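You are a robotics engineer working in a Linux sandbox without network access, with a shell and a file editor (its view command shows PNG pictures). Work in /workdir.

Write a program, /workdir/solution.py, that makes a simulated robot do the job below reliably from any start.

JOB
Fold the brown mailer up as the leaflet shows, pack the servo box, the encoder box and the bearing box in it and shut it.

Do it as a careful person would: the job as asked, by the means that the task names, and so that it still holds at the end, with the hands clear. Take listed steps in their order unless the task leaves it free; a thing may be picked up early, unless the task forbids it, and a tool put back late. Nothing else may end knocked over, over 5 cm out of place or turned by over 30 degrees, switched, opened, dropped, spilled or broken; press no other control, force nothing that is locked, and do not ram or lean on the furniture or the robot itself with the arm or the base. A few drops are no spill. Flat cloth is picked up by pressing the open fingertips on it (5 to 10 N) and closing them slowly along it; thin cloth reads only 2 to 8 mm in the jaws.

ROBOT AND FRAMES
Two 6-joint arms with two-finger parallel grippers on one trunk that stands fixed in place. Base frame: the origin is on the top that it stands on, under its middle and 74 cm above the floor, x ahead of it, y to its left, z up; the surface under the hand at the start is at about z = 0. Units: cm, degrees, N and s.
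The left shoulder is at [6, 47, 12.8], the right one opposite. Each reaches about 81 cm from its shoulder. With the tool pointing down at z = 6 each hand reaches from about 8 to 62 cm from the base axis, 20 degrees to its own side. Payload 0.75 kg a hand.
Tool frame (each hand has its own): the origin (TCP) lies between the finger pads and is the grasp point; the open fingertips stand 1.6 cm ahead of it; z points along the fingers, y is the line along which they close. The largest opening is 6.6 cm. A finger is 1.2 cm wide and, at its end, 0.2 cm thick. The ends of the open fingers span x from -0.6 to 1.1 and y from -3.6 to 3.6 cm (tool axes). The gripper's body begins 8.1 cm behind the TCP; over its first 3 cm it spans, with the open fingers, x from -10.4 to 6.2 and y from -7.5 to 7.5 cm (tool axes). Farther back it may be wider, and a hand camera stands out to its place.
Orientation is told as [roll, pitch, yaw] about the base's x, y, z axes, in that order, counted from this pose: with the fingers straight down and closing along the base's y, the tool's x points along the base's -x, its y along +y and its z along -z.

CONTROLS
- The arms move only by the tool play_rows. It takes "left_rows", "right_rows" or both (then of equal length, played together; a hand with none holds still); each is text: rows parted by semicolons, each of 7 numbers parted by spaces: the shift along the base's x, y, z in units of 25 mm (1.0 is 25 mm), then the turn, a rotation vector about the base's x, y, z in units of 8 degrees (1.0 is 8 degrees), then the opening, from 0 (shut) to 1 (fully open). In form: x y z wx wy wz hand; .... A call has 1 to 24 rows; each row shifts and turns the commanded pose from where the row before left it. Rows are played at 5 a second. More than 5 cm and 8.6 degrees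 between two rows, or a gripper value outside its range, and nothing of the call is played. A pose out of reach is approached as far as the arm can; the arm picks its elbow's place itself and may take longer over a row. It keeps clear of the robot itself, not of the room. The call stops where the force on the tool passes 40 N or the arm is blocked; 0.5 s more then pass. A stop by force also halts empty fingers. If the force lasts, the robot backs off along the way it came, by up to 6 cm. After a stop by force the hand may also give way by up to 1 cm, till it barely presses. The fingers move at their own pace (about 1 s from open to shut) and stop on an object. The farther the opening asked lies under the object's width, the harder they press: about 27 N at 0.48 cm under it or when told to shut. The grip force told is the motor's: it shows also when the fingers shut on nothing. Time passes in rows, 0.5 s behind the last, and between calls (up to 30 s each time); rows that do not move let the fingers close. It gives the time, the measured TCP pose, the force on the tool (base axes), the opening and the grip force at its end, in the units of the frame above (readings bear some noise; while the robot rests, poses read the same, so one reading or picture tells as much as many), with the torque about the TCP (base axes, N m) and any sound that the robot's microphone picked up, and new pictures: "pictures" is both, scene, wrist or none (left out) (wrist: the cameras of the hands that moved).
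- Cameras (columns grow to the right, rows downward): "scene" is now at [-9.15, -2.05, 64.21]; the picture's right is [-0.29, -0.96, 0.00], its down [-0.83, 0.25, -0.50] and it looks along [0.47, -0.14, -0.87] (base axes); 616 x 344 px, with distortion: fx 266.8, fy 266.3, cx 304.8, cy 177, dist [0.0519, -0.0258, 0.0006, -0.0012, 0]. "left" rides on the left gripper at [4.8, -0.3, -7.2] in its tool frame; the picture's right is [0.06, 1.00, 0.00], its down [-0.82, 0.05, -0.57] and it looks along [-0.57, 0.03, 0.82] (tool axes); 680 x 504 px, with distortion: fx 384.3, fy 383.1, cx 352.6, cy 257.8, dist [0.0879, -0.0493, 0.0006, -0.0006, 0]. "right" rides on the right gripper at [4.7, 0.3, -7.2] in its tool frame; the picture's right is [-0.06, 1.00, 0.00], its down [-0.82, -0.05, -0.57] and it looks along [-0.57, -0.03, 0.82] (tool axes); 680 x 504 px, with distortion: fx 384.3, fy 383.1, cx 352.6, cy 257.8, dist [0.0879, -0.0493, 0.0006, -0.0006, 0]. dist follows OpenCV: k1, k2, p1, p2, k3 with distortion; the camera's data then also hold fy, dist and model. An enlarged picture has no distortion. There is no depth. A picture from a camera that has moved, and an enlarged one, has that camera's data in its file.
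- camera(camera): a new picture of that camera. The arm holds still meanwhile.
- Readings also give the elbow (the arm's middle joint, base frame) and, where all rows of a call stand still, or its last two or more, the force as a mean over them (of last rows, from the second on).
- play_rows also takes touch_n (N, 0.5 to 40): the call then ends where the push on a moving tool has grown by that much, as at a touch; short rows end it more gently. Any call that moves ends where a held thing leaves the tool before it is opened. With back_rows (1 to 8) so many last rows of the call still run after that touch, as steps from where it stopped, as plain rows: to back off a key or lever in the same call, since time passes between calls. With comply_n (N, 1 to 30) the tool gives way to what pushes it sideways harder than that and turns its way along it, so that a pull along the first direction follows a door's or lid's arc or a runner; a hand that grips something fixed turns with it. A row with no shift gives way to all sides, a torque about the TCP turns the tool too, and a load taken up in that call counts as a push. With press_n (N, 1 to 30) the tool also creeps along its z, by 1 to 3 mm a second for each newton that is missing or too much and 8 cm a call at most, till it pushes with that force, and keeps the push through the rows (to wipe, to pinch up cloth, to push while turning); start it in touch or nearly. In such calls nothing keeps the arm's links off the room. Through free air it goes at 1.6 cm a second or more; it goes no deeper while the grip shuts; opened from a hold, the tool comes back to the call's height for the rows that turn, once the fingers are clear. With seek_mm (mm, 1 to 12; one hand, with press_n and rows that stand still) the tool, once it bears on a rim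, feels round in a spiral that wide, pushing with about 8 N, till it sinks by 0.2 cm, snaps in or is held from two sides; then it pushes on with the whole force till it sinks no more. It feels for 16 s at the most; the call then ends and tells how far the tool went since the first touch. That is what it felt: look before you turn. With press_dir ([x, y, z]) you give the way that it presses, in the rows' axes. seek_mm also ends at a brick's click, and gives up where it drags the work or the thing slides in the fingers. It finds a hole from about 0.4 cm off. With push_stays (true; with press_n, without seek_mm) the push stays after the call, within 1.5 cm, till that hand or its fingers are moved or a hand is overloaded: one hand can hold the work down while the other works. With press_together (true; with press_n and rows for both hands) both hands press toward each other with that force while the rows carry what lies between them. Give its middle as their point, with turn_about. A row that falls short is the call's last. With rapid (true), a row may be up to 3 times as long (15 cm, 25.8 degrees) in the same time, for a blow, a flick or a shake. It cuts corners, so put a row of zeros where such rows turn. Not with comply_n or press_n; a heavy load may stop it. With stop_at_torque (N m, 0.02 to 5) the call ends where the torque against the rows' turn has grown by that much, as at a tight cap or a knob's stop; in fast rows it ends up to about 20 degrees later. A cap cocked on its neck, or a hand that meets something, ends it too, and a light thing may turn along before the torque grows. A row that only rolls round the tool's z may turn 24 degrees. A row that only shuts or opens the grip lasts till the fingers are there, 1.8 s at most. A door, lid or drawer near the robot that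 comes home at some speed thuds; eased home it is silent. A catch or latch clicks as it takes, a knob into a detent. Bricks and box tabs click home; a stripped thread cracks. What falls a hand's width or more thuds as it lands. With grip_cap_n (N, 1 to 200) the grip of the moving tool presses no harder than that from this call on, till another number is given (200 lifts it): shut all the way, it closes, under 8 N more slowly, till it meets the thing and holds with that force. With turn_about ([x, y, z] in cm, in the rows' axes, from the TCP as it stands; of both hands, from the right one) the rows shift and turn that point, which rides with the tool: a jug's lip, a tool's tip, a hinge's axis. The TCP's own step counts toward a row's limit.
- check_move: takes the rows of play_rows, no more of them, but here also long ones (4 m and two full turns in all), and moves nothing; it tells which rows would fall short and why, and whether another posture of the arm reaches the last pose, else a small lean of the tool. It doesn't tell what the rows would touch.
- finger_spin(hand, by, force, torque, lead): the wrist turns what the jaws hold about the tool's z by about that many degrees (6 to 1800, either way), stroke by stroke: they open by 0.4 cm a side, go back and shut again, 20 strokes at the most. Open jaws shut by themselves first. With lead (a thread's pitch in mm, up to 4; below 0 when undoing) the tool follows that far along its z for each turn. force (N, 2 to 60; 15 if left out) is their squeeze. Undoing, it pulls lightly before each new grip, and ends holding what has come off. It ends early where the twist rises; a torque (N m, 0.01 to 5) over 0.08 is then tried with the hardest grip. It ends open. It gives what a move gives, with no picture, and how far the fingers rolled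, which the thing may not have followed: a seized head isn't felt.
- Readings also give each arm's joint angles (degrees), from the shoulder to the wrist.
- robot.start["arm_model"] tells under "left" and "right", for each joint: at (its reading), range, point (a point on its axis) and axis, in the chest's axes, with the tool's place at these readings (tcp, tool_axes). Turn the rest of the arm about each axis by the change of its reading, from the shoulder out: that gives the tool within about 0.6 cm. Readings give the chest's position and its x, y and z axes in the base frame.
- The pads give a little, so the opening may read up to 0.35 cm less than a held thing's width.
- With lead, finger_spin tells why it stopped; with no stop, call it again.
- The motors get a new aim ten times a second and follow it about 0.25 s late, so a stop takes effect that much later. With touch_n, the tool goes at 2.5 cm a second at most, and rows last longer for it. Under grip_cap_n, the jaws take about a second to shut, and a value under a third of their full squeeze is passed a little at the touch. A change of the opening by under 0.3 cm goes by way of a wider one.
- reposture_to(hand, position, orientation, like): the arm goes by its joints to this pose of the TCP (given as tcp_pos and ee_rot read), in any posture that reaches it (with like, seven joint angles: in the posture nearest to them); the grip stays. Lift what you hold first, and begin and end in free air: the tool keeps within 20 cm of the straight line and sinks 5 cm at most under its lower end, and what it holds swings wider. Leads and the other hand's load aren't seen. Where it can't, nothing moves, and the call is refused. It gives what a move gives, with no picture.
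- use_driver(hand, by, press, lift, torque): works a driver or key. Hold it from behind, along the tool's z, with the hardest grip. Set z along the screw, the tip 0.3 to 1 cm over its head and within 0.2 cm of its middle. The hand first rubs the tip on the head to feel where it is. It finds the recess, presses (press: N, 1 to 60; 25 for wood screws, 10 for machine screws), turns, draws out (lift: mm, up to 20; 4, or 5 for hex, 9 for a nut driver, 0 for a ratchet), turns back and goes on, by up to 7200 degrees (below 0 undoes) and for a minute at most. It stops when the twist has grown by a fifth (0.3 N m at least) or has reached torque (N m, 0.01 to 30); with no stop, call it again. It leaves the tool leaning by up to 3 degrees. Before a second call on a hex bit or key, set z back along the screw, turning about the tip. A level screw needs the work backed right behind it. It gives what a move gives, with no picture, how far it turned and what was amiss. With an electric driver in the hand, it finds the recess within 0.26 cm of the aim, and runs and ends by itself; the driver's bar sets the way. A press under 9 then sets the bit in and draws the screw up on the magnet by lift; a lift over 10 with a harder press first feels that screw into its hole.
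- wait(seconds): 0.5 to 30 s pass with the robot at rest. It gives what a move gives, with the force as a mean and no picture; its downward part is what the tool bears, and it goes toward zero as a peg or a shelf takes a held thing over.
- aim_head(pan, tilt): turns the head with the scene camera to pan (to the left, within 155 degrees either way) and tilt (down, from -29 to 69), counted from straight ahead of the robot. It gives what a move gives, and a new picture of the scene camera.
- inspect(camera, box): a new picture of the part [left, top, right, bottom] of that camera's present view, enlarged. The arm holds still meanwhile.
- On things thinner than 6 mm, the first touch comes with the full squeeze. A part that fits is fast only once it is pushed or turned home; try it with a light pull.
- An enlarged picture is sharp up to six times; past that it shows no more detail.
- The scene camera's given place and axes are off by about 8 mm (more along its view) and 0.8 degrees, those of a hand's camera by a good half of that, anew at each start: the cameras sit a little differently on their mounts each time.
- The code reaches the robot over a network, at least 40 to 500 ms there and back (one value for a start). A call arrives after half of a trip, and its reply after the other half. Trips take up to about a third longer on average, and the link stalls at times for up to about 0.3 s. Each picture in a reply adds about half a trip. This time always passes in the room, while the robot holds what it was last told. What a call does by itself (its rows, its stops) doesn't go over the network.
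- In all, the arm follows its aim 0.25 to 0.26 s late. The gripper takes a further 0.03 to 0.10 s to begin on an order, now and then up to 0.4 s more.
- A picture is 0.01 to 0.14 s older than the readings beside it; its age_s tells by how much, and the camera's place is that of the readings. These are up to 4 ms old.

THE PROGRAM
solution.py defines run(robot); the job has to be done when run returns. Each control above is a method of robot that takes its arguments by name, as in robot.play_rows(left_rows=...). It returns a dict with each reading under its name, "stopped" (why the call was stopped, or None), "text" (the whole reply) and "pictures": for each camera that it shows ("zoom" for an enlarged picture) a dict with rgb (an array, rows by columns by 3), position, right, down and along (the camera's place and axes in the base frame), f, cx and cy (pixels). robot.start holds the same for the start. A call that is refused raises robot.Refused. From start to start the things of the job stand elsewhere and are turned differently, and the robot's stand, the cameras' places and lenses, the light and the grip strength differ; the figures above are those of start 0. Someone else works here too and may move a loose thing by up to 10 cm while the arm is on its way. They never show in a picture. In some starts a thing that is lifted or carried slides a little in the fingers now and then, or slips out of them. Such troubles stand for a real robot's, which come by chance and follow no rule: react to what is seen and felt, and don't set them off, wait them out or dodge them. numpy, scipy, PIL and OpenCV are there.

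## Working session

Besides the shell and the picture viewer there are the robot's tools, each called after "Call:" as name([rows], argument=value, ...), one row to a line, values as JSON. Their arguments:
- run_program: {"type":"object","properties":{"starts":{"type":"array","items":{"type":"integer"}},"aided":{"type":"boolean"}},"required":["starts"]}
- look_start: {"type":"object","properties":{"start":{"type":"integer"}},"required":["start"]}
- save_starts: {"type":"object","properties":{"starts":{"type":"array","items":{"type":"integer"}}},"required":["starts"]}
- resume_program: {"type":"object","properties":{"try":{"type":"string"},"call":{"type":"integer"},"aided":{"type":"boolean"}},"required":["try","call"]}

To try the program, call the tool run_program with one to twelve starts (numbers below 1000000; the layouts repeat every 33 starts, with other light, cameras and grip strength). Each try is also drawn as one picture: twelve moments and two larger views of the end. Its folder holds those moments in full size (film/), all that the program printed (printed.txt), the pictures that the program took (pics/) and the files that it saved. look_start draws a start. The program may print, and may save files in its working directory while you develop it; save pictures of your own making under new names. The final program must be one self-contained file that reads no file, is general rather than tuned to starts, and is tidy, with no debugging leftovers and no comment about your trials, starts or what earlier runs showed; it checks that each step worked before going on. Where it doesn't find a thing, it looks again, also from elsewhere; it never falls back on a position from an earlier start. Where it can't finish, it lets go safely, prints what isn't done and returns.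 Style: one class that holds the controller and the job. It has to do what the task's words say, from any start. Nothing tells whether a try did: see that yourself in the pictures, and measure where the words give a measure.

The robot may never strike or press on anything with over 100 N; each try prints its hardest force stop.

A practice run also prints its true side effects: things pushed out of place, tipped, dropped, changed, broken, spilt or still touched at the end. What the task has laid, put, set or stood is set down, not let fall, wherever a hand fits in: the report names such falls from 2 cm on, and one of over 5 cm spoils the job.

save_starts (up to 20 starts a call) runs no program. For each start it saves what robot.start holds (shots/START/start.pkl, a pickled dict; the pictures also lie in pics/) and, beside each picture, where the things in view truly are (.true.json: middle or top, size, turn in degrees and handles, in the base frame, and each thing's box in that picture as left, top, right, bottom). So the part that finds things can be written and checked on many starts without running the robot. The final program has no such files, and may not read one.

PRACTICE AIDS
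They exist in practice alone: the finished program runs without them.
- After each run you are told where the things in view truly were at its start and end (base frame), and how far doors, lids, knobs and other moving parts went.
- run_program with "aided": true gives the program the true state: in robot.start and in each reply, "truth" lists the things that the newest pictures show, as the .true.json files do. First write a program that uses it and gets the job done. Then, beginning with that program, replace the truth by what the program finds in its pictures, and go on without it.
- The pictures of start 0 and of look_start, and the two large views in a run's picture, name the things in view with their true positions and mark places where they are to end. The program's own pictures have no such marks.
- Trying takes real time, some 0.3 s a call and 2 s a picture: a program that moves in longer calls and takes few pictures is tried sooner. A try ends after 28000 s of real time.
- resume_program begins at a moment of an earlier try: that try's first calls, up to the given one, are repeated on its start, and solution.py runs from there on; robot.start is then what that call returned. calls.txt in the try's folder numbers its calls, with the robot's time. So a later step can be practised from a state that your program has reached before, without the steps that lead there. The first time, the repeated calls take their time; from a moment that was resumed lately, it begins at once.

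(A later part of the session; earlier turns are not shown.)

```bash
cd /workdir; cat src/40_skills.py
```

```text
    # ---------------------------------------------------------------- handling the mailer

    def way(self, *direction):
        """A direction of the mailer's frame in the base frame."""
        return turn(Z, self.state["yaw"]) @ vec(*direction)

    def at(self, *place):
        """A place of the mailer's frame in the base frame."""
        return vec(self.state["x"], self.state["y"], 0) + self.way(*place)

    def slant(self, hand, bearing, elevation, roll):
        """Tool axes with the wrist at a bearing (from the mailer's front toward the hand's side) and an elevation."""
        flat = self.way(cos(bearing), SIDES[hand] * sin(bearing), 0)
        shaft, up = cos(elevation) * flat + sin(elevation) * Z, cos(elevation) * Z - sin(elevation) * flat
        return leaning(shaft, turn(shaft, SIDES[hand] * roll) @ up)

    def upright(self, hand, tip):
        """Tool axes that point down at a place, leaning toward the shoulder as far as the reach asks."""
        toward = (self.arms[hand].points[1] - tip) * vec(1, 1, 0)
        lean = np.interp(np.linalg.norm(toward), (20, 60), (-10, 35))
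        return leaning(cos(lean) * Z + sin(lean) * unit(toward), X)

    def attempt(self, what, step):
        """Takes a step and tells whether it went well. After a mishap the hands draw back."""
        try:
            step()
        except RuntimeError as trouble:
            print(f"Trying to {what}: {trouble}.")
            self.let_go()
            return False
        return True

    def ensure(self, what, done, act, measure, tries=3):
        """Acts and measures till something is done."""
        for _ in range(tries):
            if done():
                return
            self.attempt(what, act)
            if not self.attempt(what, measure):
                measure()
        if not done():
            raise RuntimeError(f"could not {what}")

    def let_go(self):
        """Sets down what the hands carry, frees the card and draws both hands clear."""
        for hand, arm in sorted(self.arms.items(), key=lambda item: item[1].pressing):
            for _ in range(2):
                try:
                    if arm.loaded:
                        self.set_down_anywhere(hand)
                    if arm.asked < 0.1 < arm.opening - 0.1 and not arm.pressing:
                        self.move(hand, (None, None, 3))
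                    if self.room(hand, arm.opening)(arm.q) < 2:
                        self.back_out(hand)
                    break
                except RuntimeError as trouble:
                    print(f"Drawing the {hand} hand back: {trouble}.")
        self.clear_hands()

    def clear_hands(self):
        """Takes both hands to their own sides. One that is hemmed in tries again when the other has gone."""
        for hand in 2 * HANDS:
            try:
                self.stand_by(hand)
            except RuntimeError as trouble:
                print(f"Taking the {hand} hand aside: {trouble}.")

    def press(self, poses, force, height, give=1.2):
        """Sets shut fingertips down on places, from a height, and presses.

        A soft arm creeps outward as it presses, so the hand is drawn in by some way as the force grows.
        """
        for hand, (place, tool) in poses.items():
            place = place + (0.6 * abs(tool[2, 0]) + 0.2 * abs(tool[2, 1])) * Z
            self.go(hand, place + height * Z, tool, 0)
            self.move(hand, place + 1.5 * Z, free=True)
            self.move(hand, place + 0.6 * Z, step=0.5, free=True)
        tips, reached = {hand: self.goal(hand)[0] for hand in poses}, 0
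        for push, count in ((6, 4), (3 + force / 2, 3), (force, 4)) if force > 6 else ((force, 12),):
            paths = {}
            for hand, tip in tips.items():
                inward = give / force * unit((self.arms[hand].points[1] - tip) * vec(1, 1, 0))
                paths[hand] = self.line(hand, [tip + inward * n for n in np.linspace(reached, push, count + 1)[1:]])
                self.arms[hand].pressing = True
            self.play(paths, press_n=push, press_dir=DOWN, push_stays=push == force)
            reached = push

    def pin(self, hand, spot, tool, height):
        """Holds the mailer down at a spot. A tightly folded arm is nearer its force limit, so it presses less."""
        arm = self.arms[hand]
        if arm.pin == spot:
            return
        for name in HANDS:
            if self.arms[name].pressing:
                self.stand_by(name)
        place = self.at(*spot, CARD)
        self.press({hand: (place, tool)}, np.interp(self.posture(hand, place, tool)[2], (135, 152), (20, 16)), height)
        arm.pin = spot
        if self.has_moved(1.5):
            raise RuntimeError("the mailer is no longer where it was")

    def drag(self, x, y, yaw):
        """Slides the blank to a place under the pressing fingertips of both hands."""
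        spots = {"left": (-1.5, 12.5), "right": (-1.5, -8.5)}

        def act():
            places = {hand: self.at(*spot, CARD) for hand, spot in spots.items()}
            self.press({hand: (place, self.upright(hand, place)) for hand, place in places.items()}, 5, 5, give=0.3)
            if self.has_moved(2):
                raise RuntimeError("the blank is no longer where it was")
            for _ in range(3):
                paths, start = {}, dict(self.state)
                count = 6 + 2.5 * max(abs(x - start["x"]), abs(y - start["y"]), abs(yaw - start["yaw"]) / 4)
                for hand, spot in spots.items():
                    lag, tips = self.goal(hand)[0] - self.at(*spot, 0), []
                    for share in eased(count):
                        middle = (1 - share) * self.at(0, 0, 0) + share * vec(x, y, 0)
                        tips.append(middle + turn(Z, (1 - share) * start["yaw"] + share * yaw) @ vec(*spot, 0) + lag)
                    paths[hand] = self.line(hand, [(tip, self.upright(hand, tip)) for tip in tips], step=9)
                self.play(paths, sliding=True, press_n=5, press_dir=DOWN)
                self.state.update(x=x, y=y, yaw=yaw)
                self.locate(others=[start])
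                if self.stands_at(x, y, yaw, 0.5):
                    break
            for hand in spots:
                self.back_out(hand, 4)

        self.ensure("slide the blank", lambda: self.stands_at(x, y, yaw, 1), act, self.locate, tries=4)

    def shift(self, x, y, yaw):
        """Slides the mailer to a place by its front wall. The pinch also sets that wall exactly upright."""
        hand = "left" if self.state["y"] > 7 else "right"
        side = SIDES[hand]
        self.stand_by(OTHER[hand])
        if self.arms[hand].pressing:
            self.back_out(hand)
        tool = leaning(self.way(0, side * sin(22), cos(22)), self.way(0, -side, 0))
        grip = self.at(WALL_X, side * (1 if self.state[f"{hand} wing"] > 30 else 4), 3.8)
        above = grip + self.way(7 * cos(self.state["front"]), 0, 4.5)
        self.go(hand, above + 3.5 * Z, tool, 4.5)
        self.move(hand, above, free=True)
        self.move(hand, grip, step=1)
        self.move(hand, (grip, tool, 0))
        if not 0.05 < self.arms[hand].opening < 0.8:
            raise RuntimeError("the front wall is not between the fingers")
        self.state["front"] = 89.5
        self.locate()
        rot = turn(Z, yaw - self.state["yaw"])
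        grip = vec(x, y, 0.1) + rot @ (grip - self.at(0, 0, 0))
        self.move(hand, (grip, rot @ tool), step=1)
        self.state.update(x=x, y=y, yaw=yaw)
        self.move(hand, (None, None, 4))
        self.move(hand, grip + 6 * Z, grip + self.way(2, 0, 8), step=1.5)
        self.stand_by(hand)

    def carry(self, x, y, yaw, within):
        """Brings the mailer, once its walls are up, to a place."""
        self.ensure("move the mailer", lambda: self.stands_at(x, y, yaw, within), lambda: self.shift(x, y, yaw),
                    self.locate)

    def overfold(self, hand, pose_at, start, angle, seconds, wall=None):
        """Pushes a panel round to an angle and holds it there, adding gently what the soft arm falls short by."""
        def short():
            tip = self.pose(hand)[0]
            return angle - min(np.arange(angle - 40, angle + 20), key=lambda a: np.linalg.norm(pose_at(a)[0] - tip))

        asked = angle - 4
        self.move(hand, *map(pose_at, steps(start, asked, 7)), step=1)
        if wall and self.has_moved(2.5, {wall: (angle - 12, 10 if wall == "back" else 1)}):
            self.move(hand, *map(pose_at, steps(asked, 72, 8)), step=1.5)
            raise RuntimeError("the mailer slides from under the holding hand")
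        for _ in range(seconds // 5):
            while short() > 1 and asked < angle + 17 and np.linalg.norm(self.reply[hand + "_force"]) < 30:
                asked += 3
                self.move(hand, pose_at(asked))
            if short() < -3:
                asked -= 4
                self.move(hand, pose_at(asked))
            self.call("wait", seconds=5)
        self.move(hand, *map(pose_at, [*steps(asked, 112, 8), *steps(112, 72, 3)]), step=1.5)

    def round_crease(self, wall, radius, angle, y):
        """The place just outside the front or back wall when it stands at an angle."""
        outward = WALL_X + radius * cos(angle) + 0.55 * sin(angle)
        return self.at(outward if wall == "front" else -outward, y, CARD / 2 + radius * sin(angle) - 0.55 * cos(angle))

    # ---------------------------------------------------------------- front and back wall

    def scoop_pose(self, y, z):
        """The open left hand with its lower fingertip at a place beside the back wall's ear."""
        tool = leaning(self.way(0, cos(31), sin(31)), self.way(-1, 0, 0))
        return self.at(-11.6, y, z) + FULL_OPENING / 2 * tool[:, 1] * np.sign(tool[2, 1]), tool, FULL_OPENING

    def fork_pose(self, angle):
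        """The open left hand round the back wall's end, with its lower finger behind the wall."""
        inward, upward = between(angle, (14, 31, 0), (30, 23, 0), (45, 13, 4), (60, 2, 8), (75, -3, 12), (90, -5, 14),
                                 (110, -15, 16), (125, -24, 14))
        up, inside = self.way(-cos(angle), 0, sin(angle)), self.way(sin(angle), 0, cos(angle))
        tool = leaning(cos(upward) * (self.way(0, cos(inward), 0) + sin(inward) * inside) + sin(upward) * up, up)
        gap = 0.15 + max(0, 2 * np.tan(np.radians(inward - 5)))
        lower = self.at(-WALL_X, 8.5, CARD / 2) + 5.9 * up - gap * inside
        return lower + FULL_OPENING / 2 * tool[:, 1] * np.sign(tool[:, 1] @ inside), tool, FULL_OPENING

    def lift_back_wall(self):
        """Tips the blank over the table's edge, gets a finger under its rear and swings the back wall up.

        The lid has to rise between the camera's mast and the right arm's base, so near them it lies aslant.
        """
        behind, y, yaw = between(self.edge, (29, 3.8, -22.5, -15), (33.5, 4.5, -19.3, -4), (38, 4.5, -17, 0))
        self.drag(self.edge - behind, y, yaw)
        self.go("left", *self.scoop_pose(21, 12), bend=-1)
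        self.move("left", self.scoop_pose(19.5, 3), free=True)
        self.move("left", self.scoop_pose(18, 0.7), step=1, free=True)
        place = self.at(9, 2, 0.45)
        self.go("right", place + 8 * Z, leaning(self.way(0.3, -0.45, 0.83), self.way(1, 0.2, 0)), 0)
        self.move("right", place + Z, free=True)
        wanted = place[2] - (place[0] - self.edge) * np.tan(np.radians(11))
        depth = wanted - 0.2
        for _ in range(4):
            self.move("right", vec(*place[:2], depth), step=0.3)
            miss = self.pose("right")[0][2] - wanted
            if miss < 0.1:
                break
            depth -= min(0.6, 1.5 * miss)
        self.move("left", self.scoop_pose(12.5, 0.7), step=0.7)
        self.move("right", place + Z, step=0.4)
        self.move("right", place + 4 * Z, free=True)
        self.state["left back ear"] = 20
        self.pin("right", (0, 4), leaning(self.way(0.55, -0.45, 0.7), self.way(1, 0.5, 0)), 3)
        self.move("left", self.fork_pose(14), step=0.7)
        self.move("left", *map(self.fork_pose, steps(14, 120, 5)), step=1)
        self.call("wait", seconds=20)
        self.move("left", *map(self.fork_pose, steps(120, 52, 10)), step=1.5)
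        tip = self.goal("left")[0]
        self.move("left", tip + self.way(0, 12, 1.5), tip + self.way(-6, 16, 8), free=True)
        self.back_out("right", 3)

    def back_wall_pose(self, angle):
        """The shut left hand behind the back wall."""
        *shaft, housing, y = between(angle, (52, -0.25, 0.95, 0.2, -0.2, 9.3), (65, -0.3, 0.94, 0.15, -0.3, 9.3),
                                     (78, -0.4, 0.9, 0.15, -0.5, 9.3), (90, -0.55, 0.8, 0.2, -0.5, 9),
                                     (100, -0.65, 0.7, 0.3, -0.3, 6), (112, -0.65, 0.65, 0.4, 0, 2),
                                     (140, -0.55, 0.62, 0.55, 0, 2))
        return self.round_crease("back", 6.5, angle, y), leaning(self.way(*shaft), self.way(housing, 0, 1)), 0

    def fold_back_wall(self, angle):
        """Folds the raised back wall far over, from behind."""
        place = between(self.edge, (33, 24.3, -14, -11), (41, 31.3, -17, -2))
        if not self.stands_at(*place, 2):
            self.drag(*place)
        self.pin("right", (2.5, -16), self.slant("right", 80, 48, 30), 4)
        start = min(self.state["back"] - 10, 58)
        tip, tool, _ = self.back_wall_pose(start)
        self.go("left", tip + self.way(-3, 10.5, 2), tool, 0, bend=-1)
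        self.move("left", tip + self.way(-3, 10, 0.5), free=True)
        self.move("left", tip + self.way(-2, 5, 0.5), tip, step=1.5)
        self.overfold("left", self.back_wall_pose, start, angle, 30, "back")
        tip = self.goal("left")[0]
        self.move("left", tip + self.way(-2.5, 3, 0), tip + self.way(-4, 10, 0), tip + self.way(-3, 13, 3), free=True)

    def front_wall_pose(self, angle):
        """The shut right hand before the front wall."""
        shaft = between(angle, (80, 0.5, -0.7, 0.52), (100, 0.45, -0.6, 0.66))
        return self.round_crease("front", 5.6, angle, 8.5), leaning(self.way(*shaft), self.way(0, 1, 1)), 0

    def fold_front_wall(self, angle):
        """Hooks the front wall from below where it overhangs the table, and folds it far over."""
        self.pin("left", (-1.5, 16.3), self.slant("left", 85, 58, 90), 5)
        start = max(self.state["front"] - 25, 0)
        tip, tool, _ = self.front_wall_pose(start)
        if start < 15:
            self.go("right", self.at(15.8, 8.5, 8), tool, 0)
            self.move("right", self.at(15.8, 8.5, 0), self.at(15.3, 8.5, -2.8), free=True)
            self.move("right", self.at(12.6, 8.5, -2.5), self.at(12.3, 8.5, 0), step=0.5)
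        else:
            self.go("right", tip + self.way(4, -2, 3), tool, 0)
        self.overfold("right", self.front_wall_pose, start, angle, 30, "front")
        self.back_out("right", 8)

    def raise_walls(self):
        """Step 2 of the leaflet: the back wall and the front wall stand up."""
< truncated lines 283-336 >
...      guesses += [{wing: 0}, {wing: 60, "back": 72}, {wing: 60, "back": 88}]
        self.locate({**angles, "lid": (0, 5)}, guesses, hand, self.at(0, 10 * SIDES[hand], 3))

    def fold_ears(self):
        """Step 3 of the leaflet: the four ears turn in."""
        def left_out(hand):
            return [wall for wall in WALLS if self.state[f"{hand} {wall} ear"] < 65]

        def fold(hand):
            self.carry(*self.end_place(hand, min(self.edge - 4.2, 31)), within=2)
            self.pin_floor(OTHER[hand])
            for wall in left_out(hand):
                self.measure_end(hand)
                self.fold_ear(hand, wall)

        for hand in HANDS:
            self.ensure(f"fold the {hand} ears in", lambda: not left_out(hand), lambda: fold(hand),
                        lambda: self.measure_end(hand))

    def square_walls(self):
        """Sets the front and back wall upright again, after their ears have pulled them outward."""
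        if self.state["back"] < 88:
            self.pin_floor("left")
            self.go("right", self.at(-10.5, -19, 7), self.slant("right", 98, 22, 60), 0)
            self.move("right", self.at(-10.5, -14, 5), self.at(-10.5, -9.3, 5), free=True)
            self.move("right", self.at(-6.9, -9.3, 5), step=0.5)
            self.call("wait", seconds=10)
            self.move("right", self.at(-10, -9.3, 5), step=0.3)
            self.move("right", self.at(-10, -14, 5), self.at(-10, -19, 7), free=True)
            self.state["back"] = 91
        self.shift(*self.end_place("right", self.edge - 4.2))

    def side_pose(self, hand, angle):
        """The shut hand outside a side wall that is still straight."""
        radius, x, bearing, elevation = between(angle, (0, 13.4, 5.2, 50, 25), (25, 13.2, 4.5, 55, 22),
                                                (50, 12.3, 2.5, 80, 15), (70, 11, 1, 90, 15), (90, 9.6, 1, 90, 15))
        y, z = SIDE_Y + radius * cos(angle) + 0.4 * sin(angle), CARD / 2 + radius * sin(angle) - 0.4 * cos(angle)
        return self.at(x, SIDES[hand] * y, z), self.slant(hand, bearing, elevation, 90), 0

    def roll_pose(self, hand, angle):
        """One finger turns the inner wall over by an angle. The other gets below the top and backs the outer wall."""
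        top = vec(SIDE_Y - 0.66 * sin(angle / 2), 7.48 + 0.66 * cos(angle / 2))
        inner = top + 4.5 * vec(-sin(angle), cos(angle)) + 0.2 * vec(cos(angle), sin(angle))
        elevation, outer = between(angle, (0, 14, 12), (30, 26, 12), (45, 32, 11), (90, 62, 11), (120, 84, 11),
                                   (135, 90, 11))
        opening = np.clip((outer - inner[0]) / sin(elevation), 0, 6.5)
        y, z = inner + opening / 2 * vec(sin(elevation), -cos(elevation))
        return self.at(1, SIDES[hand] * y, z), self.slant(hand, 90, elevation, 90), opening

    def hook_side(self, hand):
        """Hooks a side panel from below where it overhangs the table, and raises it."""
        side, start = SIDES[hand], self.state[f"{hand} outer"] - 15
        if start < 15:
            start = 0
            self.go(hand, self.at(9, 27 * side, 8), self.side_pose(hand, 0)[1], 0)
            self.move(hand, self.at(9, 27 * side, 0), self.at(8.3, 26.5 * side, -2.6), free=True)
            self.move(hand, self.at(5.3, 24.3 * side, -2.6), self.at(5.2, 24.2 * side, 0), step=0.6)
        else:
            self.go(hand, *self.side_pose(hand, start))
        self.move(hand, *(self.side_pose(hand, angle) for angle in steps(start, 80, 5)), step=1.2)
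        tip, tool, opening = self.roll_pose(hand, 0)
        self.move(hand, (tip + self.way(0, 1.5 * side, 0), tool, opening), STAY, STAY, step=1)

    def prop_side(self, hand):
        """Pushes a side wall that has sprung back half rolled upright again, by its outer wall."""
        side = SIDES[hand]
        self.go(hand, self.at(1, 21.5 * side, 8), self.slant(hand, 90, 14, 90), FULL_OPENING)
        self.move(hand, self.at(1, 18 * side, 7.2), self.at(1, 10.6 * side, 7.2), step=0.7)

    def roll_side(self, hand):
        """Raises a side wall, rolls its inner half over the ears and presses its tabs into the floor."""
        side, other, self.clicks = SIDES[hand], OTHER[hand], 0
        self.carry(*self.end_place(hand, self.edge - 4.2), within=0.8)
        self.pin(other, (1, -4.2 * side), self.slant(other, 60, 80, 150), 12)
        bent = self.state[f"{hand} outer"] > 30 and self.state[f"{hand} top"] + self.state[f"{hand} inner"] > 25
        if bent:
            self.prop_side(hand)
        else:
            self.hook_side(hand)
        self.move(hand, *(self.roll_pose(hand, angle) for angle in range(30 if bent else 0, 146, 5)), step=1)
        tool = self.slant(hand, 90, 90, 90)
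        self.move(hand, (self.at(1, 9.3 * side, 1.5), tool, 3.9), step=0.5)
        self.move(hand, *((self.at(1, y * side, z), tool, opening) for y, z, opening in
                          ((9.7, 1.6, 3), (10.1, 1.7, 2), (10.4, 1.9, 1), (10.5, 2, 0), (10.5, 2, 0))), step=0.3)
        self.rub_down(hand)
        self.move(hand, self.at(1.5, 10.5 * side, 7), self.at(2.5, 10.5 * side, 10), free=True)
        self.state.update({f"{hand} outer": 90, f"{hand} top": 80, f"{hand} inner": 98})
        self.stand_by(other)

    def rub_down(self, hand):
        """Strokes down a pinched side wall with a light grip, which draws the tabs into their slots, and lets go."""
        side = SIDES[hand]
        for _ in range(3):
            self.move(hand, self.at(1, 10.5 * side, 2.4), STAY, STAY, step=0.5, grip_cap_n=2)
            self.move(hand, STAY, STAY, self.at(1, 10.5 * side, 0.1), STAY, step=0.2, grip_cap_n=4)
            if self.clicks >= 2:
                break
        self.move(hand, (self.at(1, 10.5 * side, 0.8), None, 1.3), grip_cap_n=200)
        self.move(hand, (None, None, 4))

    def lock_side(self, hand, x, force):
        """Presses on a rolled side wall's top, which clicks its tabs home."""
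        self.press({hand: (self.at(x, 10.4 * SIDES[hand], 7.75), self.slant(hand, 60, 82, 150))}, force, 2.5, give=0.6)
        self.back_out(hand, 3)

    def measure_side(self, hand):
        """Measures a side wall. Unless its tabs hold, the outer wall springs well back."""
        names = [f"{hand} {part}" for part in ("outer", "top", "inner")]
        guesses = [dict(zip(names, angles)) for angles in ((0, 0, 0), (40, 0, 0), (45, 25, 25), (52, 42, 67))]
        self.locate(dict(zip(names, ((90, 15), (81, 8), (99, 10)))), guesses, hand, self.at(0, 11 * SIDES[hand], 4))
        if self.state[names[0]] > 80:
            self.state.update(zip(names[1:], (81, 99)))

    def raise_side(self, hand):
        """Rolls a side wall, and presses on it at one place after another till both tabs have clicked."""
        def stands():
            return self.state[f"{hand} outer"] > 80

        def act():
            if stands():
                self.lock_side(hand, *presses.pop(0))
            else:
                self.roll_side(hand)

        presses = [(2, 10), (3.5, 14), (-2, 14)]
        self.ensure(f"lock the {hand} side wall", lambda: stands() and (self.clicks >= 2 or not presses), act,
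                    lambda: self.measure_side(hand), tries=7)

    def raise_sides(self):
        """Steps 4 and 5 of the leaflet: the side walls stand up, and roll over the ears till their tabs lock."""
        self.ensure("set the walls upright", lambda: all(self.state[wall] > 86 for wall in WALLS), self.square_walls,
                    lambda: self.measure_end("right"))
        self.raise_side("right")
        self.raise_side("left")
        self.state.update({name: 90 for name in PANELS if name.endswith("ear")}, front=90, back=91)

    # ---------------------------------------------------------------- the lid

    def wing_pose(self, hand, angle):
        """The open hand beside the lid, with its front fingertip outside a wing that stands at an angle."""
        x, y, opening = between(angle, (-25, -2.5, 5, 6.6), (0, 2.6, 5, 6.6), (30, 4.8, 4.2, 6.6), (60, 5.6, 2.2, 6.6),
                                (90, 5, -0.4, 6.4), (120, 4.3, -2.6, 5), (150, 2.6, -4, 3.1), (180, 0.4, -4.7, 1))
        tool = self.slant(hand, np.interp(angle, (0, 90), (100, 90)), 20, 180)
        forward_way = tool[:, 1] * np.sign(tool[:, 1] @ self.way(1, 0, 0))
        return self.at(x - WALL_X, SIDES[hand] * (WING_Y + y), 13) - opening / 2 * forward_way, tool, opening

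    def fold_wing(self, hand, angle):
        """Folds one of the lid's wings in to an angle and holds it there."""
        outward = self.way(0, SIDES[hand], 0)
        tip, tool, _ = self.wing_pose(hand, -25)
        self.go(hand, tip + 6 * outward + 2 * Z, tool, FULL_OPENING)
        self.move(hand, tip + 3 * outward, free=True)
        self.move(hand, tip, *(self.wing_pose(hand, a) for a in steps(-25, angle, 10)), step=1)
        self.call("wait", seconds=20)
        self.move(hand, *(self.wing_pose(hand, a) for a in steps(angle, 70, 10)), step=1)
        tip = self.goal(hand)[0]
        self.move(hand, tip + 4 * outward, tip + 8 * outward + 3 * Z, free=True)

    def tuck_pose(self, angle, opening=0, distance=0):
        """The right hand on the tuck flap, or a distance back from it, when the flap stands at an angle."""
        state = {**self.state, "tuck": angle}
        rot = panel_pose(state, "tuck")[0]
        shaft = rot @ unit([-1, -1, 0])
        return on_panel(state, "tuck", TUCK_X - 1.3, -5) + distance * shaft, leaning(shaft, -rot[:, 0]), opening

    def fold_tuck(self):
        """Pinches the tuck flap and bends it past square, which leaves it springy enough to hold the lid."""
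        start = self.state["tuck"]
        self.go("right", *self.tuck_pose(start, 4, 12))
        self.move("right", self.tuck_pose(start, 4, 8), free=True)
        self.move("right", self.tuck_pose(start, 4), step=1.2)
        self.move("right", (None, None, 0))
        self.move("right", *map(self.tuck_pose, steps(start, 112, 5)), step=1)
        self.call("wait", seconds=10)
        self.move("right", *map(self.tuck_pose, steps(112, 62, 5)), step=1)
        self.move("right", (None, None, 3))
        self.move("right", self.tuck_pose(62, 3, 11), step=1.5)

    def fold_lid_flaps(self):
        """Step 6 of the leaflet: the lid's two wings and its tuck flap turn in."""
        def steady(hand):
            if hand == "left":
                self.carry(min(27, self.edge - 5), -4, -20, within=2)
                self.pin("right", (2, -1), self.slant("right", 60, 80, 150), 12)
            else:
                self.carry(min(26, self.edge - 5), 2, 20, within=2)
                self.pin("left", (2, 4.5), self.slant("left", 30, 76, 150), 10)

        def measure_wing(hand):
            name = f"{hand} wing"
            guesses = [{name: angle} for angle in (0, 40, 70, 85, 105)]
            self.locate({name: (93, 15), "lid": (0, 3)}, guesses, hand, self.at(-2, 9 * SIDES[hand], 14))

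        def measure_tuck():
            self.locate({"tuck": (60, 20), "lid": (0, 3)}, [dict(tuck=angle) for angle in (0, 30, 80)])

        def turn_wing_in(hand):
            angles = iter((155, 163, 170))
            self.ensure(f"fold the {hand} wing in", lambda: self.state[f"{hand} wing"] > 81,
                        lambda: (steady(hand), self.fold_wing(hand, next(angles))), lambda: measure_wing(hand))

        turn_wing_in("left")
        self.ensure("fold the tuck flap", lambda: self.state["tuck"] > 45,
                    lambda: (steady("right"), self.fold_tuck()), measure_tuck)
        turn_wing_in("right")

    def packing_place(self):
        """The mailer's place for packing and shutting it, with all its floor on the table."""
        return between(self.edge, (29, 22, -1, -4), (31, 24, -3, 0))

    def corner_pose(self, lid, tuck, slope=None):
        """The right hand astride the tuck's crease, one fingertip on the tuck and one on or over the lid.

        With a slope for the line between the fingertips, the hand is wide open and only the one on the lid touches.
        """
        state = {**self.state, "back": 90, "lid": lid, "tuck": tuck}
        rear, front = on_panel(state, "lid", TUCK_X + 4.3, 0, -0.25), on_panel(state, "tuck", TUCK_X - 4.3, 0, -0.25)
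        span = front - rear
        if slope is not None or span[2] > 0:
            span = FULL_OPENING * self.way(cos(slope or 0), 0, sin(slope or 0))
        opening, right = min(np.linalg.norm(span), FULL_OPENING), self.way(0, -1, 0)
        tool = leaning(cos(14) * np.cross(right, unit(span)) + sin(14) * right, -right)
        return (front - opening / 2 * unit(span) if slope is None else rear + span / 2), tool, opening

    def lower_lid(self):
        """While the left hand backs the mailer, the right one leads the tuck inside and presses the lid home."""
        if self.state["lid"] < 20:
            self.carry(*self.packing_place(), within=1.5)
        stop = self.at(-7.1, 0, 4.5)
        self.go("left", stop + self.way(-3.5, 12, 3), self.slant("left", 122, 26, 95), 0)
        self.move("left", stop + self.way(-2, 3, 0), stop + self.way(-1.2, 0, 0), free=True)
        self.move("left", stop, step=0.4)
        self.locate()
        lid, tuck = self.state["lid"], self.state["tuck"]
        legs = [[(lid, tuck), (4, 70), (8, 78), (14, 85), (20, 90)], [(27, 93), (35, 95), (42, 97)],
                [(45, 102), (48, 110), (50, 116)], [(54, 117), (57, 117)], [(61, 117), (66, 114)],
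                [(68, 110, -24), (71, 105, -12), (76, 100, -2)], [(85, 95, 6), (95, 90, 10)]]
        if lid > 65 and tuck > 80:
            legs = [[(lid, tuck, -2)], legs[-1]]
        legs = [[(max(angle, lid), *rest) for angle, *rest in leg] for leg in legs]
        tip, tool, opening = self.corner_pose(*legs[0][0])
        self.go("right", tip + 4.5 * Z, tool, opening)
        self.move("right", tip + 2 * Z, free=True)
        lag = np.zeros(3)
        for leg in legs:
            poses = [self.corner_pose(*angles) for angles in leg]
            self.move("right", *((tip + lag, tool, opening) for tip, tool, opening in poses), step=0.6)
            lag += 0.6 * (poses[-1][0] - self.pose("right")[0])
        self.call("wait", seconds=20)
        self.move("right", self.goal("right")[0] + 3 * Z, step=0.3)
        self.state.update(lid=91, tuck=89)
        self.back_out("right", 6)
        self.move("left", stop + self.way(-2, 3, 0), stop + self.way(-3.5, 12, 3), free=True)

    def shut(self):
        """Step 7 of the leaflet: the lid shuts with its wings and its tuck inside."""
        def measure():
            self.stand_by("left")
            ajar = ((0, 62), (20, 65), (38, 68), (56, 55), (70, 102), (80, 97))
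            guesses = [dict(lid=lid, tuck=tuck) for lid, tuck in ajar]
            self.locate({"lid": (91, 15), "tuck": (89, 15)}, guesses, "right", self.at(3, -3, 7))

        self.ensure("shut the lid", lambda: self.state["lid"] > 85.5 and self.state["tuck"] > 80, self.lower_lid,
                    measure)
```

```bash
cd /workdir; sed -n 280,340p src/40_skills.py; cat src/50_boxes.py
```

```text
    def raise_walls(self):
        """Step 2 of the leaflet: the back wall and the front wall stand up."""
        def measure_back(expected):
            ears = {f"{hand} back ear": (-15, 15) if expected > 70 else (3, 4) for hand in HANDS}
            self.locate({"back": (expected, 20), **ears}, [dict(back=angle) for angle in (0, 25, 45, 65, 80, 100)])

        def measure_front():
            ears = {f"{hand} front ear": (-20, 15) for hand in HANDS}
            self.locate({"front": (88, 20), **ears}, [dict(front=angle) for angle in (0, 30, 55, 75, 100)],
                        "right", self.at(6, -7, 3))

        self.ensure("lift the back wall", lambda: self.state["back"] > 35, self.lift_back_wall,
                    lambda: measure_back(55))
        for wall, fold, measure in (("back", self.fold_back_wall, lambda: measure_back(88)),
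                                    ("front", self.fold_front_wall, measure_front)):
            angles = iter((152, 157, 162))
            self.ensure(f"fold the {wall} wall up", lambda: self.state[wall] > 76, lambda: fold(next(angles)), measure)

    # ---------------------------------------------------------------- ears and side walls

    def end_place(self, hand, x):
        """The mailer's place at a distance ahead where one hand can work on the end on its side."""
        return x, -0.6 * SIDES[hand] * (35.3 - x), -3 * SIDES[hand]

    def fold_ear(self, hand, wall):
        """Folds one ear far in. It is pushed low at first, or its wall would lean and wedge it on the side panel."""
        name, side, ahead = f"{hand} {wall} ear", SIDES[hand], 1 if wall == "front" else -1
        leans, start = self.state[wall], min(self.state[name], 0) - 24
        bearings = (55, 65, 70, 85, 100) if wall == "front" else (92, 92, 90, 82, 62)

        def pose_at(angle):
            state = {**self.state, name: angle, wall: np.interp(angle, (0, 40, 100, 150), (leans, 90, 90, 84))}
            height = np.interp(angle, (-25, 0, 25, 70), (3, 1.8, 1.8, 3))
            tool = self.slant(hand, np.interp(angle, (-60, -20, 20, 90, 150), bearings), 40, 90)
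            return on_panel(state, name, ahead * (WALL_X + height), side * (EAR_Y + 5), -0.7), tool, 0

        tip, tool, _ = pose_at(start)
        outward = self.way(-ahead * sin(start + 24), side * cos(start + 24), 0)
        self.go(hand, tip + 4 * outward + 8 * Z, tool, 0)
        self.move(hand, tip + 4 * outward + Z, tip + 3 * outward, free=True)
        self.move(hand, tip, step=1)
        self.overfold(hand, pose_at, start, 150, 20)
        tip = self.goal(hand)[0]
        self.move(hand, tip + self.way(0, 4 * side, 2), tip + self.way(0, 8 * side, 8), free=True)
        self.state[name] = 90

    def pin_floor(self, hand):
        """Holds the mailer down by its floor, between the standing walls."""
        self.pin(hand, (0.5, 4 * SIDES[hand]), self.slant(hand, 60, 72, 135), 11)

    def measure_end(self, hand):
        """Measures the walls and the ears at one end of the mailer, and the lid and its wing above them."""
        ears, wing = [f"{hand} {wall} ear" for wall in WALLS], f"{hand} wing"
        angles = {name: (self.state[name], 20 if name in ears else 10) for name in (*WALLS, *ears, wing)}
        guesses = [{ear: angle} for ear in ears for angle in (-75, -40, -10, 30, 60, 90)]
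        guesses += [{wing: 0}, {wing: 60, "back": 72}, {wing: 60, "back": 88}]
        self.locate({**angles, "lid": (0, 5)}, guesses, hand, self.at(0, 10 * SIDES[hand], 3))

    def fold_ears(self):
        """Step 3 of the leaflet: the four ears turn in."""

    # ---------------------------------------------------------------- the small boxes

    def find_box(self, name, view):
        """Finds a small box on the table: in a view of it all, in an enlarged one, or else with the hands' cameras."""
        middle, half = ((self.edge - 12) / 2, 0), ((self.edge + 12) / 2, 60)
        box = self.spot_box(view, name, middle, half, least=0.35)
        if box and box.likeness < 0.7:
            box = self.spot_box(self.look_at([box.place]), name, box.place, (12, 12))
        spots = [(hand, vec(x, y * SIDES[hand], 0)) for x, y in ((28, 24), (10, 24), (28, 44)) for hand in HANDS]
        while spots and not box:
            hand, spot = spots.pop(0)
            ways = [vec(0.3, 0, 1), vec(0, 0.3, 1), vec(0, -0.3, 1), vec(0.5, -0.3 * SIDES[hand], 1)]
            box = self.spot_box(self.peer(hand, spot, ways, 34), name, middle, half)
            self.stand_by(hand)
        if not box:
            raise RuntimeError(f"the {name} is not found")
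        return box

    def find_boxes(self, names):
        """Finds small boxes by their names, with the hands out of the camera's way."""
        self.clear_hands()
        view = self.look("scene")
        return {name: self.find_box(name, view) for name in names}

    def grasp_pose(self, hand, box, leans):
        """The easiest pose for taking a box by its long sides, with the hand leaning along it."""
        tip = box.place + 0.55 * Z
        tools = [(lean, leaning(cos(lean) * Z + sin(lean) * heading + sway * np.cross(Z, heading), heading), sway)
                 for heading in (turn(Z, box.yaw + half_turn) @ X for half_turn in (0, 180))
                 for lean in leans for sway in (0, -0.14, 0.14)]
        _, tool, _ = max(tools, key=lambda t: min(self.ease(hand, tip + 2 * Z, t[1], FULL_OPENING), 3)
                         - abs(t[0]) / 60 - 4 * abs(t[2]) - np.linalg.norm(to_rotvec(t[1] @ leaning(Z, X).T)) / 400)
        return tip, tool

    def draw_out(self, hand, name, box):
        """Slides a box that lies too near an arm's base to be grasped outward, under the fingertips.

        They cannot come close to the base either, so they may have to press on the box's farthest corner.
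        """
        base = self.arms[hand].points[1] * vec(1, 1, 0)
        outward = unit(box.place - base)
        box = self.spot_box(self.peer(hand, box.place, [Z + 0.6 * outward], 22), name, box.place, (12, 12))
        if box is None:
            raise RuntimeError(f"the {name} is no longer where it was")
        axes, half = turn(Z, box.yaw), vec(BOXES[name].length, BOXES[name].width, 0) / 2 - vec(0.3, 0.3, 0)
        corner = box.place + axes @ (np.sign(outward @ axes) * half)
        places = np.linspace(box.place - 0.4 * outward, corner, 20)
        place = next((place for place in places if np.linalg.norm(place - base) > 13.6), corner) + 1.5 * Z
        shift = 7 * unit(outward + X)
        shift -= max(box.place[0] + shift[0] + 4 - self.edge, 0) * vec(1, SIDES[hand], 0)
        tools = [leaning(cos(15) * Z + sin(15) * outward, turn(Z, yaw) @ X) for yaw in range(0, 360, 45)]
        self.press({hand: (place, max(tools, key=lambda tool: self.ease(hand, place + Z, tool, 0)))}, 8, 6, give=0)
        slide = [self.goal(hand)[0] + share * shift for share in eased(24)]
        self.move(hand, *slide, sliding=True, press_n=8, press_dir=DOWN)
        self.back_out(hand, 4)
        box.place = box.place + shift
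        return box

    def pick(self, hand, name, box, leans):
        """Picks a box up, looking again on the way down in case it has been moved."""
        for _ in range(4):
            tip, tool = self.grasp_pose(hand, box, leans)
            near_base = np.linalg.norm(tip - self.arms[hand].points[1]) < 23.5
            if near_base and (name in self.missed or self.ease(hand, tip + 2 * Z, tool, FULL_OPENING) < 1):
                box = self.draw_out(hand, name, box)
                tip, tool = self.grasp_pose(hand, box, leans)
            self.missed.add(name)
            self.go(hand, tip + tool @ vec(2.5, 0, -9), tool, FULL_OPENING)
            for back in (9, 3.5):
                self.move(hand, (tip + tool @ vec(2.5 * (back > 5), 0, -back), tool), free=True)
                seen = self.spot_box(self.look(hand), name, box.place, (12, 12))
                if seen is None:
                    raise RuntimeError(f"the {name} is no longer where it was")
                twist = (seen.yaw - box.yaw + 90) % 180 - 90
                moved = np.linalg.norm(seen.place - box.place) > 2 or abs(twist) > 12
                box, tip, tool = seen, seen.place + 0.55 * Z, turn(Z, twist) @ tool
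                if moved:
                    break
            if not moved:
                break
        self.move(hand, (tip - 2.5 * tool[:, 2], tool), free=True)
        self.move(hand, tip, step=0.7)
        self.move(hand, (tip, tool, 0))
        if abs(self.arms[hand].opening - BOXES[name].width) > 0.7:
            self.move(hand, (tip, tool, FULL_OPENING))
            raise RuntimeError(f"the {name} is not between the fingers")
        self.arms[hand].loaded = True
        self.missed.discard(name)
        self.move(hand, tip + 4.5 * Z, step=1.5, free=True)
        return tool

    def set_down(self, hand, tip, spare):
        """Lowers the box in a hand to a place and opens the fingers by some way."""
        arm = self.arms[hand]
        if arm.opening < 2:
            arm.loaded = False
            raise RuntimeError("the box has slipped from the fingers")
        self.move(hand, tip + 1.2 * Z, step=1.2)
        self.move(hand, tip, step=0.4)
        arm.loaded = False
        self.move(hand, (None, None, min(arm.opening + spare, FULL_OPENING)))

    def set_down_anywhere(self, hand):
        """Puts a carried box down below the hand, or farther off if the table ends there or card is in the way."""
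        arm = self.arms[hand]
        tip, tool = self.pose(hand)
        if arm.opening < 2:
            arm.loaded = False
            return
        height = 0.55
        if self.over_floor(tip, (2.5, 7)):
            height += CARD
        elif tip[2] > 3 and (tip[0] > self.edge - 4 or cdist([tip[:2]], self.rim()[:, :2]).min() < 7):
            tip = vec(24, 32 * SIDES[hand], 6)
            self.go(hand, tip, tool)
        self.set_down(hand, vec(*tip[:2], height), 0.8)

    def over_floor(self, place, half):
        """Whether a place lies over the middle of the mailer's floor, within a half length and width."""
        return np.all(np.abs((place - self.at(0, 0, 0)) @ turn(Z, self.state["yaw"]))[:2] < half)

    def clear_table(self):
        """Moves the boxes that lie where the blank will be worked on to the table's front corners."""
        ahead, right = between(self.edge, (29, 25, -56), (33.5, 28, -52))
        spots = [vec(ahead, y, 0) for y in (50, 41, right, right - 9)]

        def is_aside(box):
            return box.place[0] > 17 and any(abs(box.place[1] - spot[1]) < 3 for spot in spots)

        def move_one():
            name = max((name for name in boxes if not is_aside(boxes[name])), key=lambda name: boxes[name].place[0])
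            hand = "left" if boxes[name].place[1] > 0 else "right"
            taken = [box.place for other, box in boxes.items() if other != name] + list(self.rim())
            places = [spot for spot in spots if spot[1] * SIDES[hand] > 0]
            place = max(places, key=lambda place: min(cdist([place], taken).min(), 8.5))
            tool = self.pick(hand, name, boxes[name], (0, 15, -15, 30, -30))
            heading = np.degrees(np.arctan2(tool[0, 1], -tool[1, 1]))
            turns = [turn(Z, yaw - heading) @ tool for yaw in range(0, 360, 180)]
            tool = max(turns, key=lambda axes: self.ease(hand, place + 2.5 * Z, axes, FULL_OPENING))
            self.go(hand, place + 5 * Z, tool)
            self.set_down(hand, place + 0.55 * Z, 1.5)
            self.back_out(hand, 6)

        def measure():
            boxes.update(self.find_boxes(BOXES))
            self.locate()

        boxes = self.find_boxes(BOXES)
        self.ensure("clear the boxes away", lambda: all(map(is_aside, boxes.values())), move_one, measure, tries=7)

    def stow(self, name):
        """Picks a box up and lays it in its place on the mailer's floor, coming in under the tuck flap."""
        box, slot = self.find_boxes([name])[name], BOXES[name]
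        hand = "left" if box.place[1] > self.state["y"] else "right"
        self.pick(hand, name, box, (16,))
        tool = leaning(self.way(sin(16), -sin(slot.lean), cos(16)), self.way(1, 0, 0))
        tip = self.at(0.5, slot.slot, 0.85 + 0.02 * abs(slot.lean))
        beside, over_rim = self.at(5.5, 18 * SIDES[hand], 11), self.at(5.5, 6 * SIDES[hand], 10)
        under_tuck, above = tip + self.way(1.5, 0, 9), tip + 7 * Z
        self.go(hand, beside, tool)
        if self.has_moved(1):
            raise RuntimeError("the mailer is no longer where it was")
        self.move(hand, over_rim, under_tuck, above, free=True)
        self.set_down(hand, tip, 0.8)
        self.move(hand, above, under_tuck, step=1.5)
        self.note_packed(self.look(hand))
        self.move(hand, over_rim, beside, free=True)
        self.stand_by(hand)

    def note_packed(self, view):
        """Notes the boxes that a view shows on the mailer's floor."""
        for name in BOXES:
            box = self.spot_box(view, name, self.at(0, 0, 0), (7, 11), CARD)
            if box and self.over_floor(box.place, (5, 8.5)):
                self.packed.add(name)

    def pack(self):
        """Lays the three boxes side by side in the mailer."""
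        def measure(name):
            self.locate()
            if name not in self.packed:
                ways = [self.way(0.45, 0.3, 1), self.way(0.4, 0.5, 1)]
                self.note_packed(self.peer("left", self.at(0, 0, 0), ways, 24))
                self.stand_by("left")

        self.carry(*self.packing_place(), within=1.5)
        self.stand_by("right")
        for name in BOXES:
            self.ensure(f"pack the {name}", lambda: name in self.packed, lambda: self.stow(name),
                        lambda: measure(name), tries=4)

    # ---------------------------------------------------------------- the job

    def prepare(self):
        """Finds the blank and the table's edge, and brings the cameras and the arms to agree."""
        if not any(self.attempt("find the blank", lambda: (self.find_blank(), self.calibrate())) for _ in range(3)):
            raise RuntimeError("could not find the blank")

    def run(self):
        """Does the job stage by stage. Where a stage cannot be done, it lets go and tells what is left."""
        stages = [("finding the mailer", self.prepare), ("making room on the table", self.clear_table),
                  ("raising the front and back wall", self.raise_walls), ("folding the ears", self.fold_ears),
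                  ("locking the side walls", self.raise_sides), ("folding the lid's flaps", self.fold_lid_flaps),
                  ("packing the boxes", self.pack), ("shutting the lid", self.shut)]
        try:
            while stages:
                stages[0][1]()
                stages.pop(0)
            self.clear_hands()
            print("The mailer is folded, packed and shut.")
        except Exception as trouble:
            print(f"Stopped, {trouble}. Not done: {', '.join(name for name, _ in stages)}.")
            self.let_go()
```

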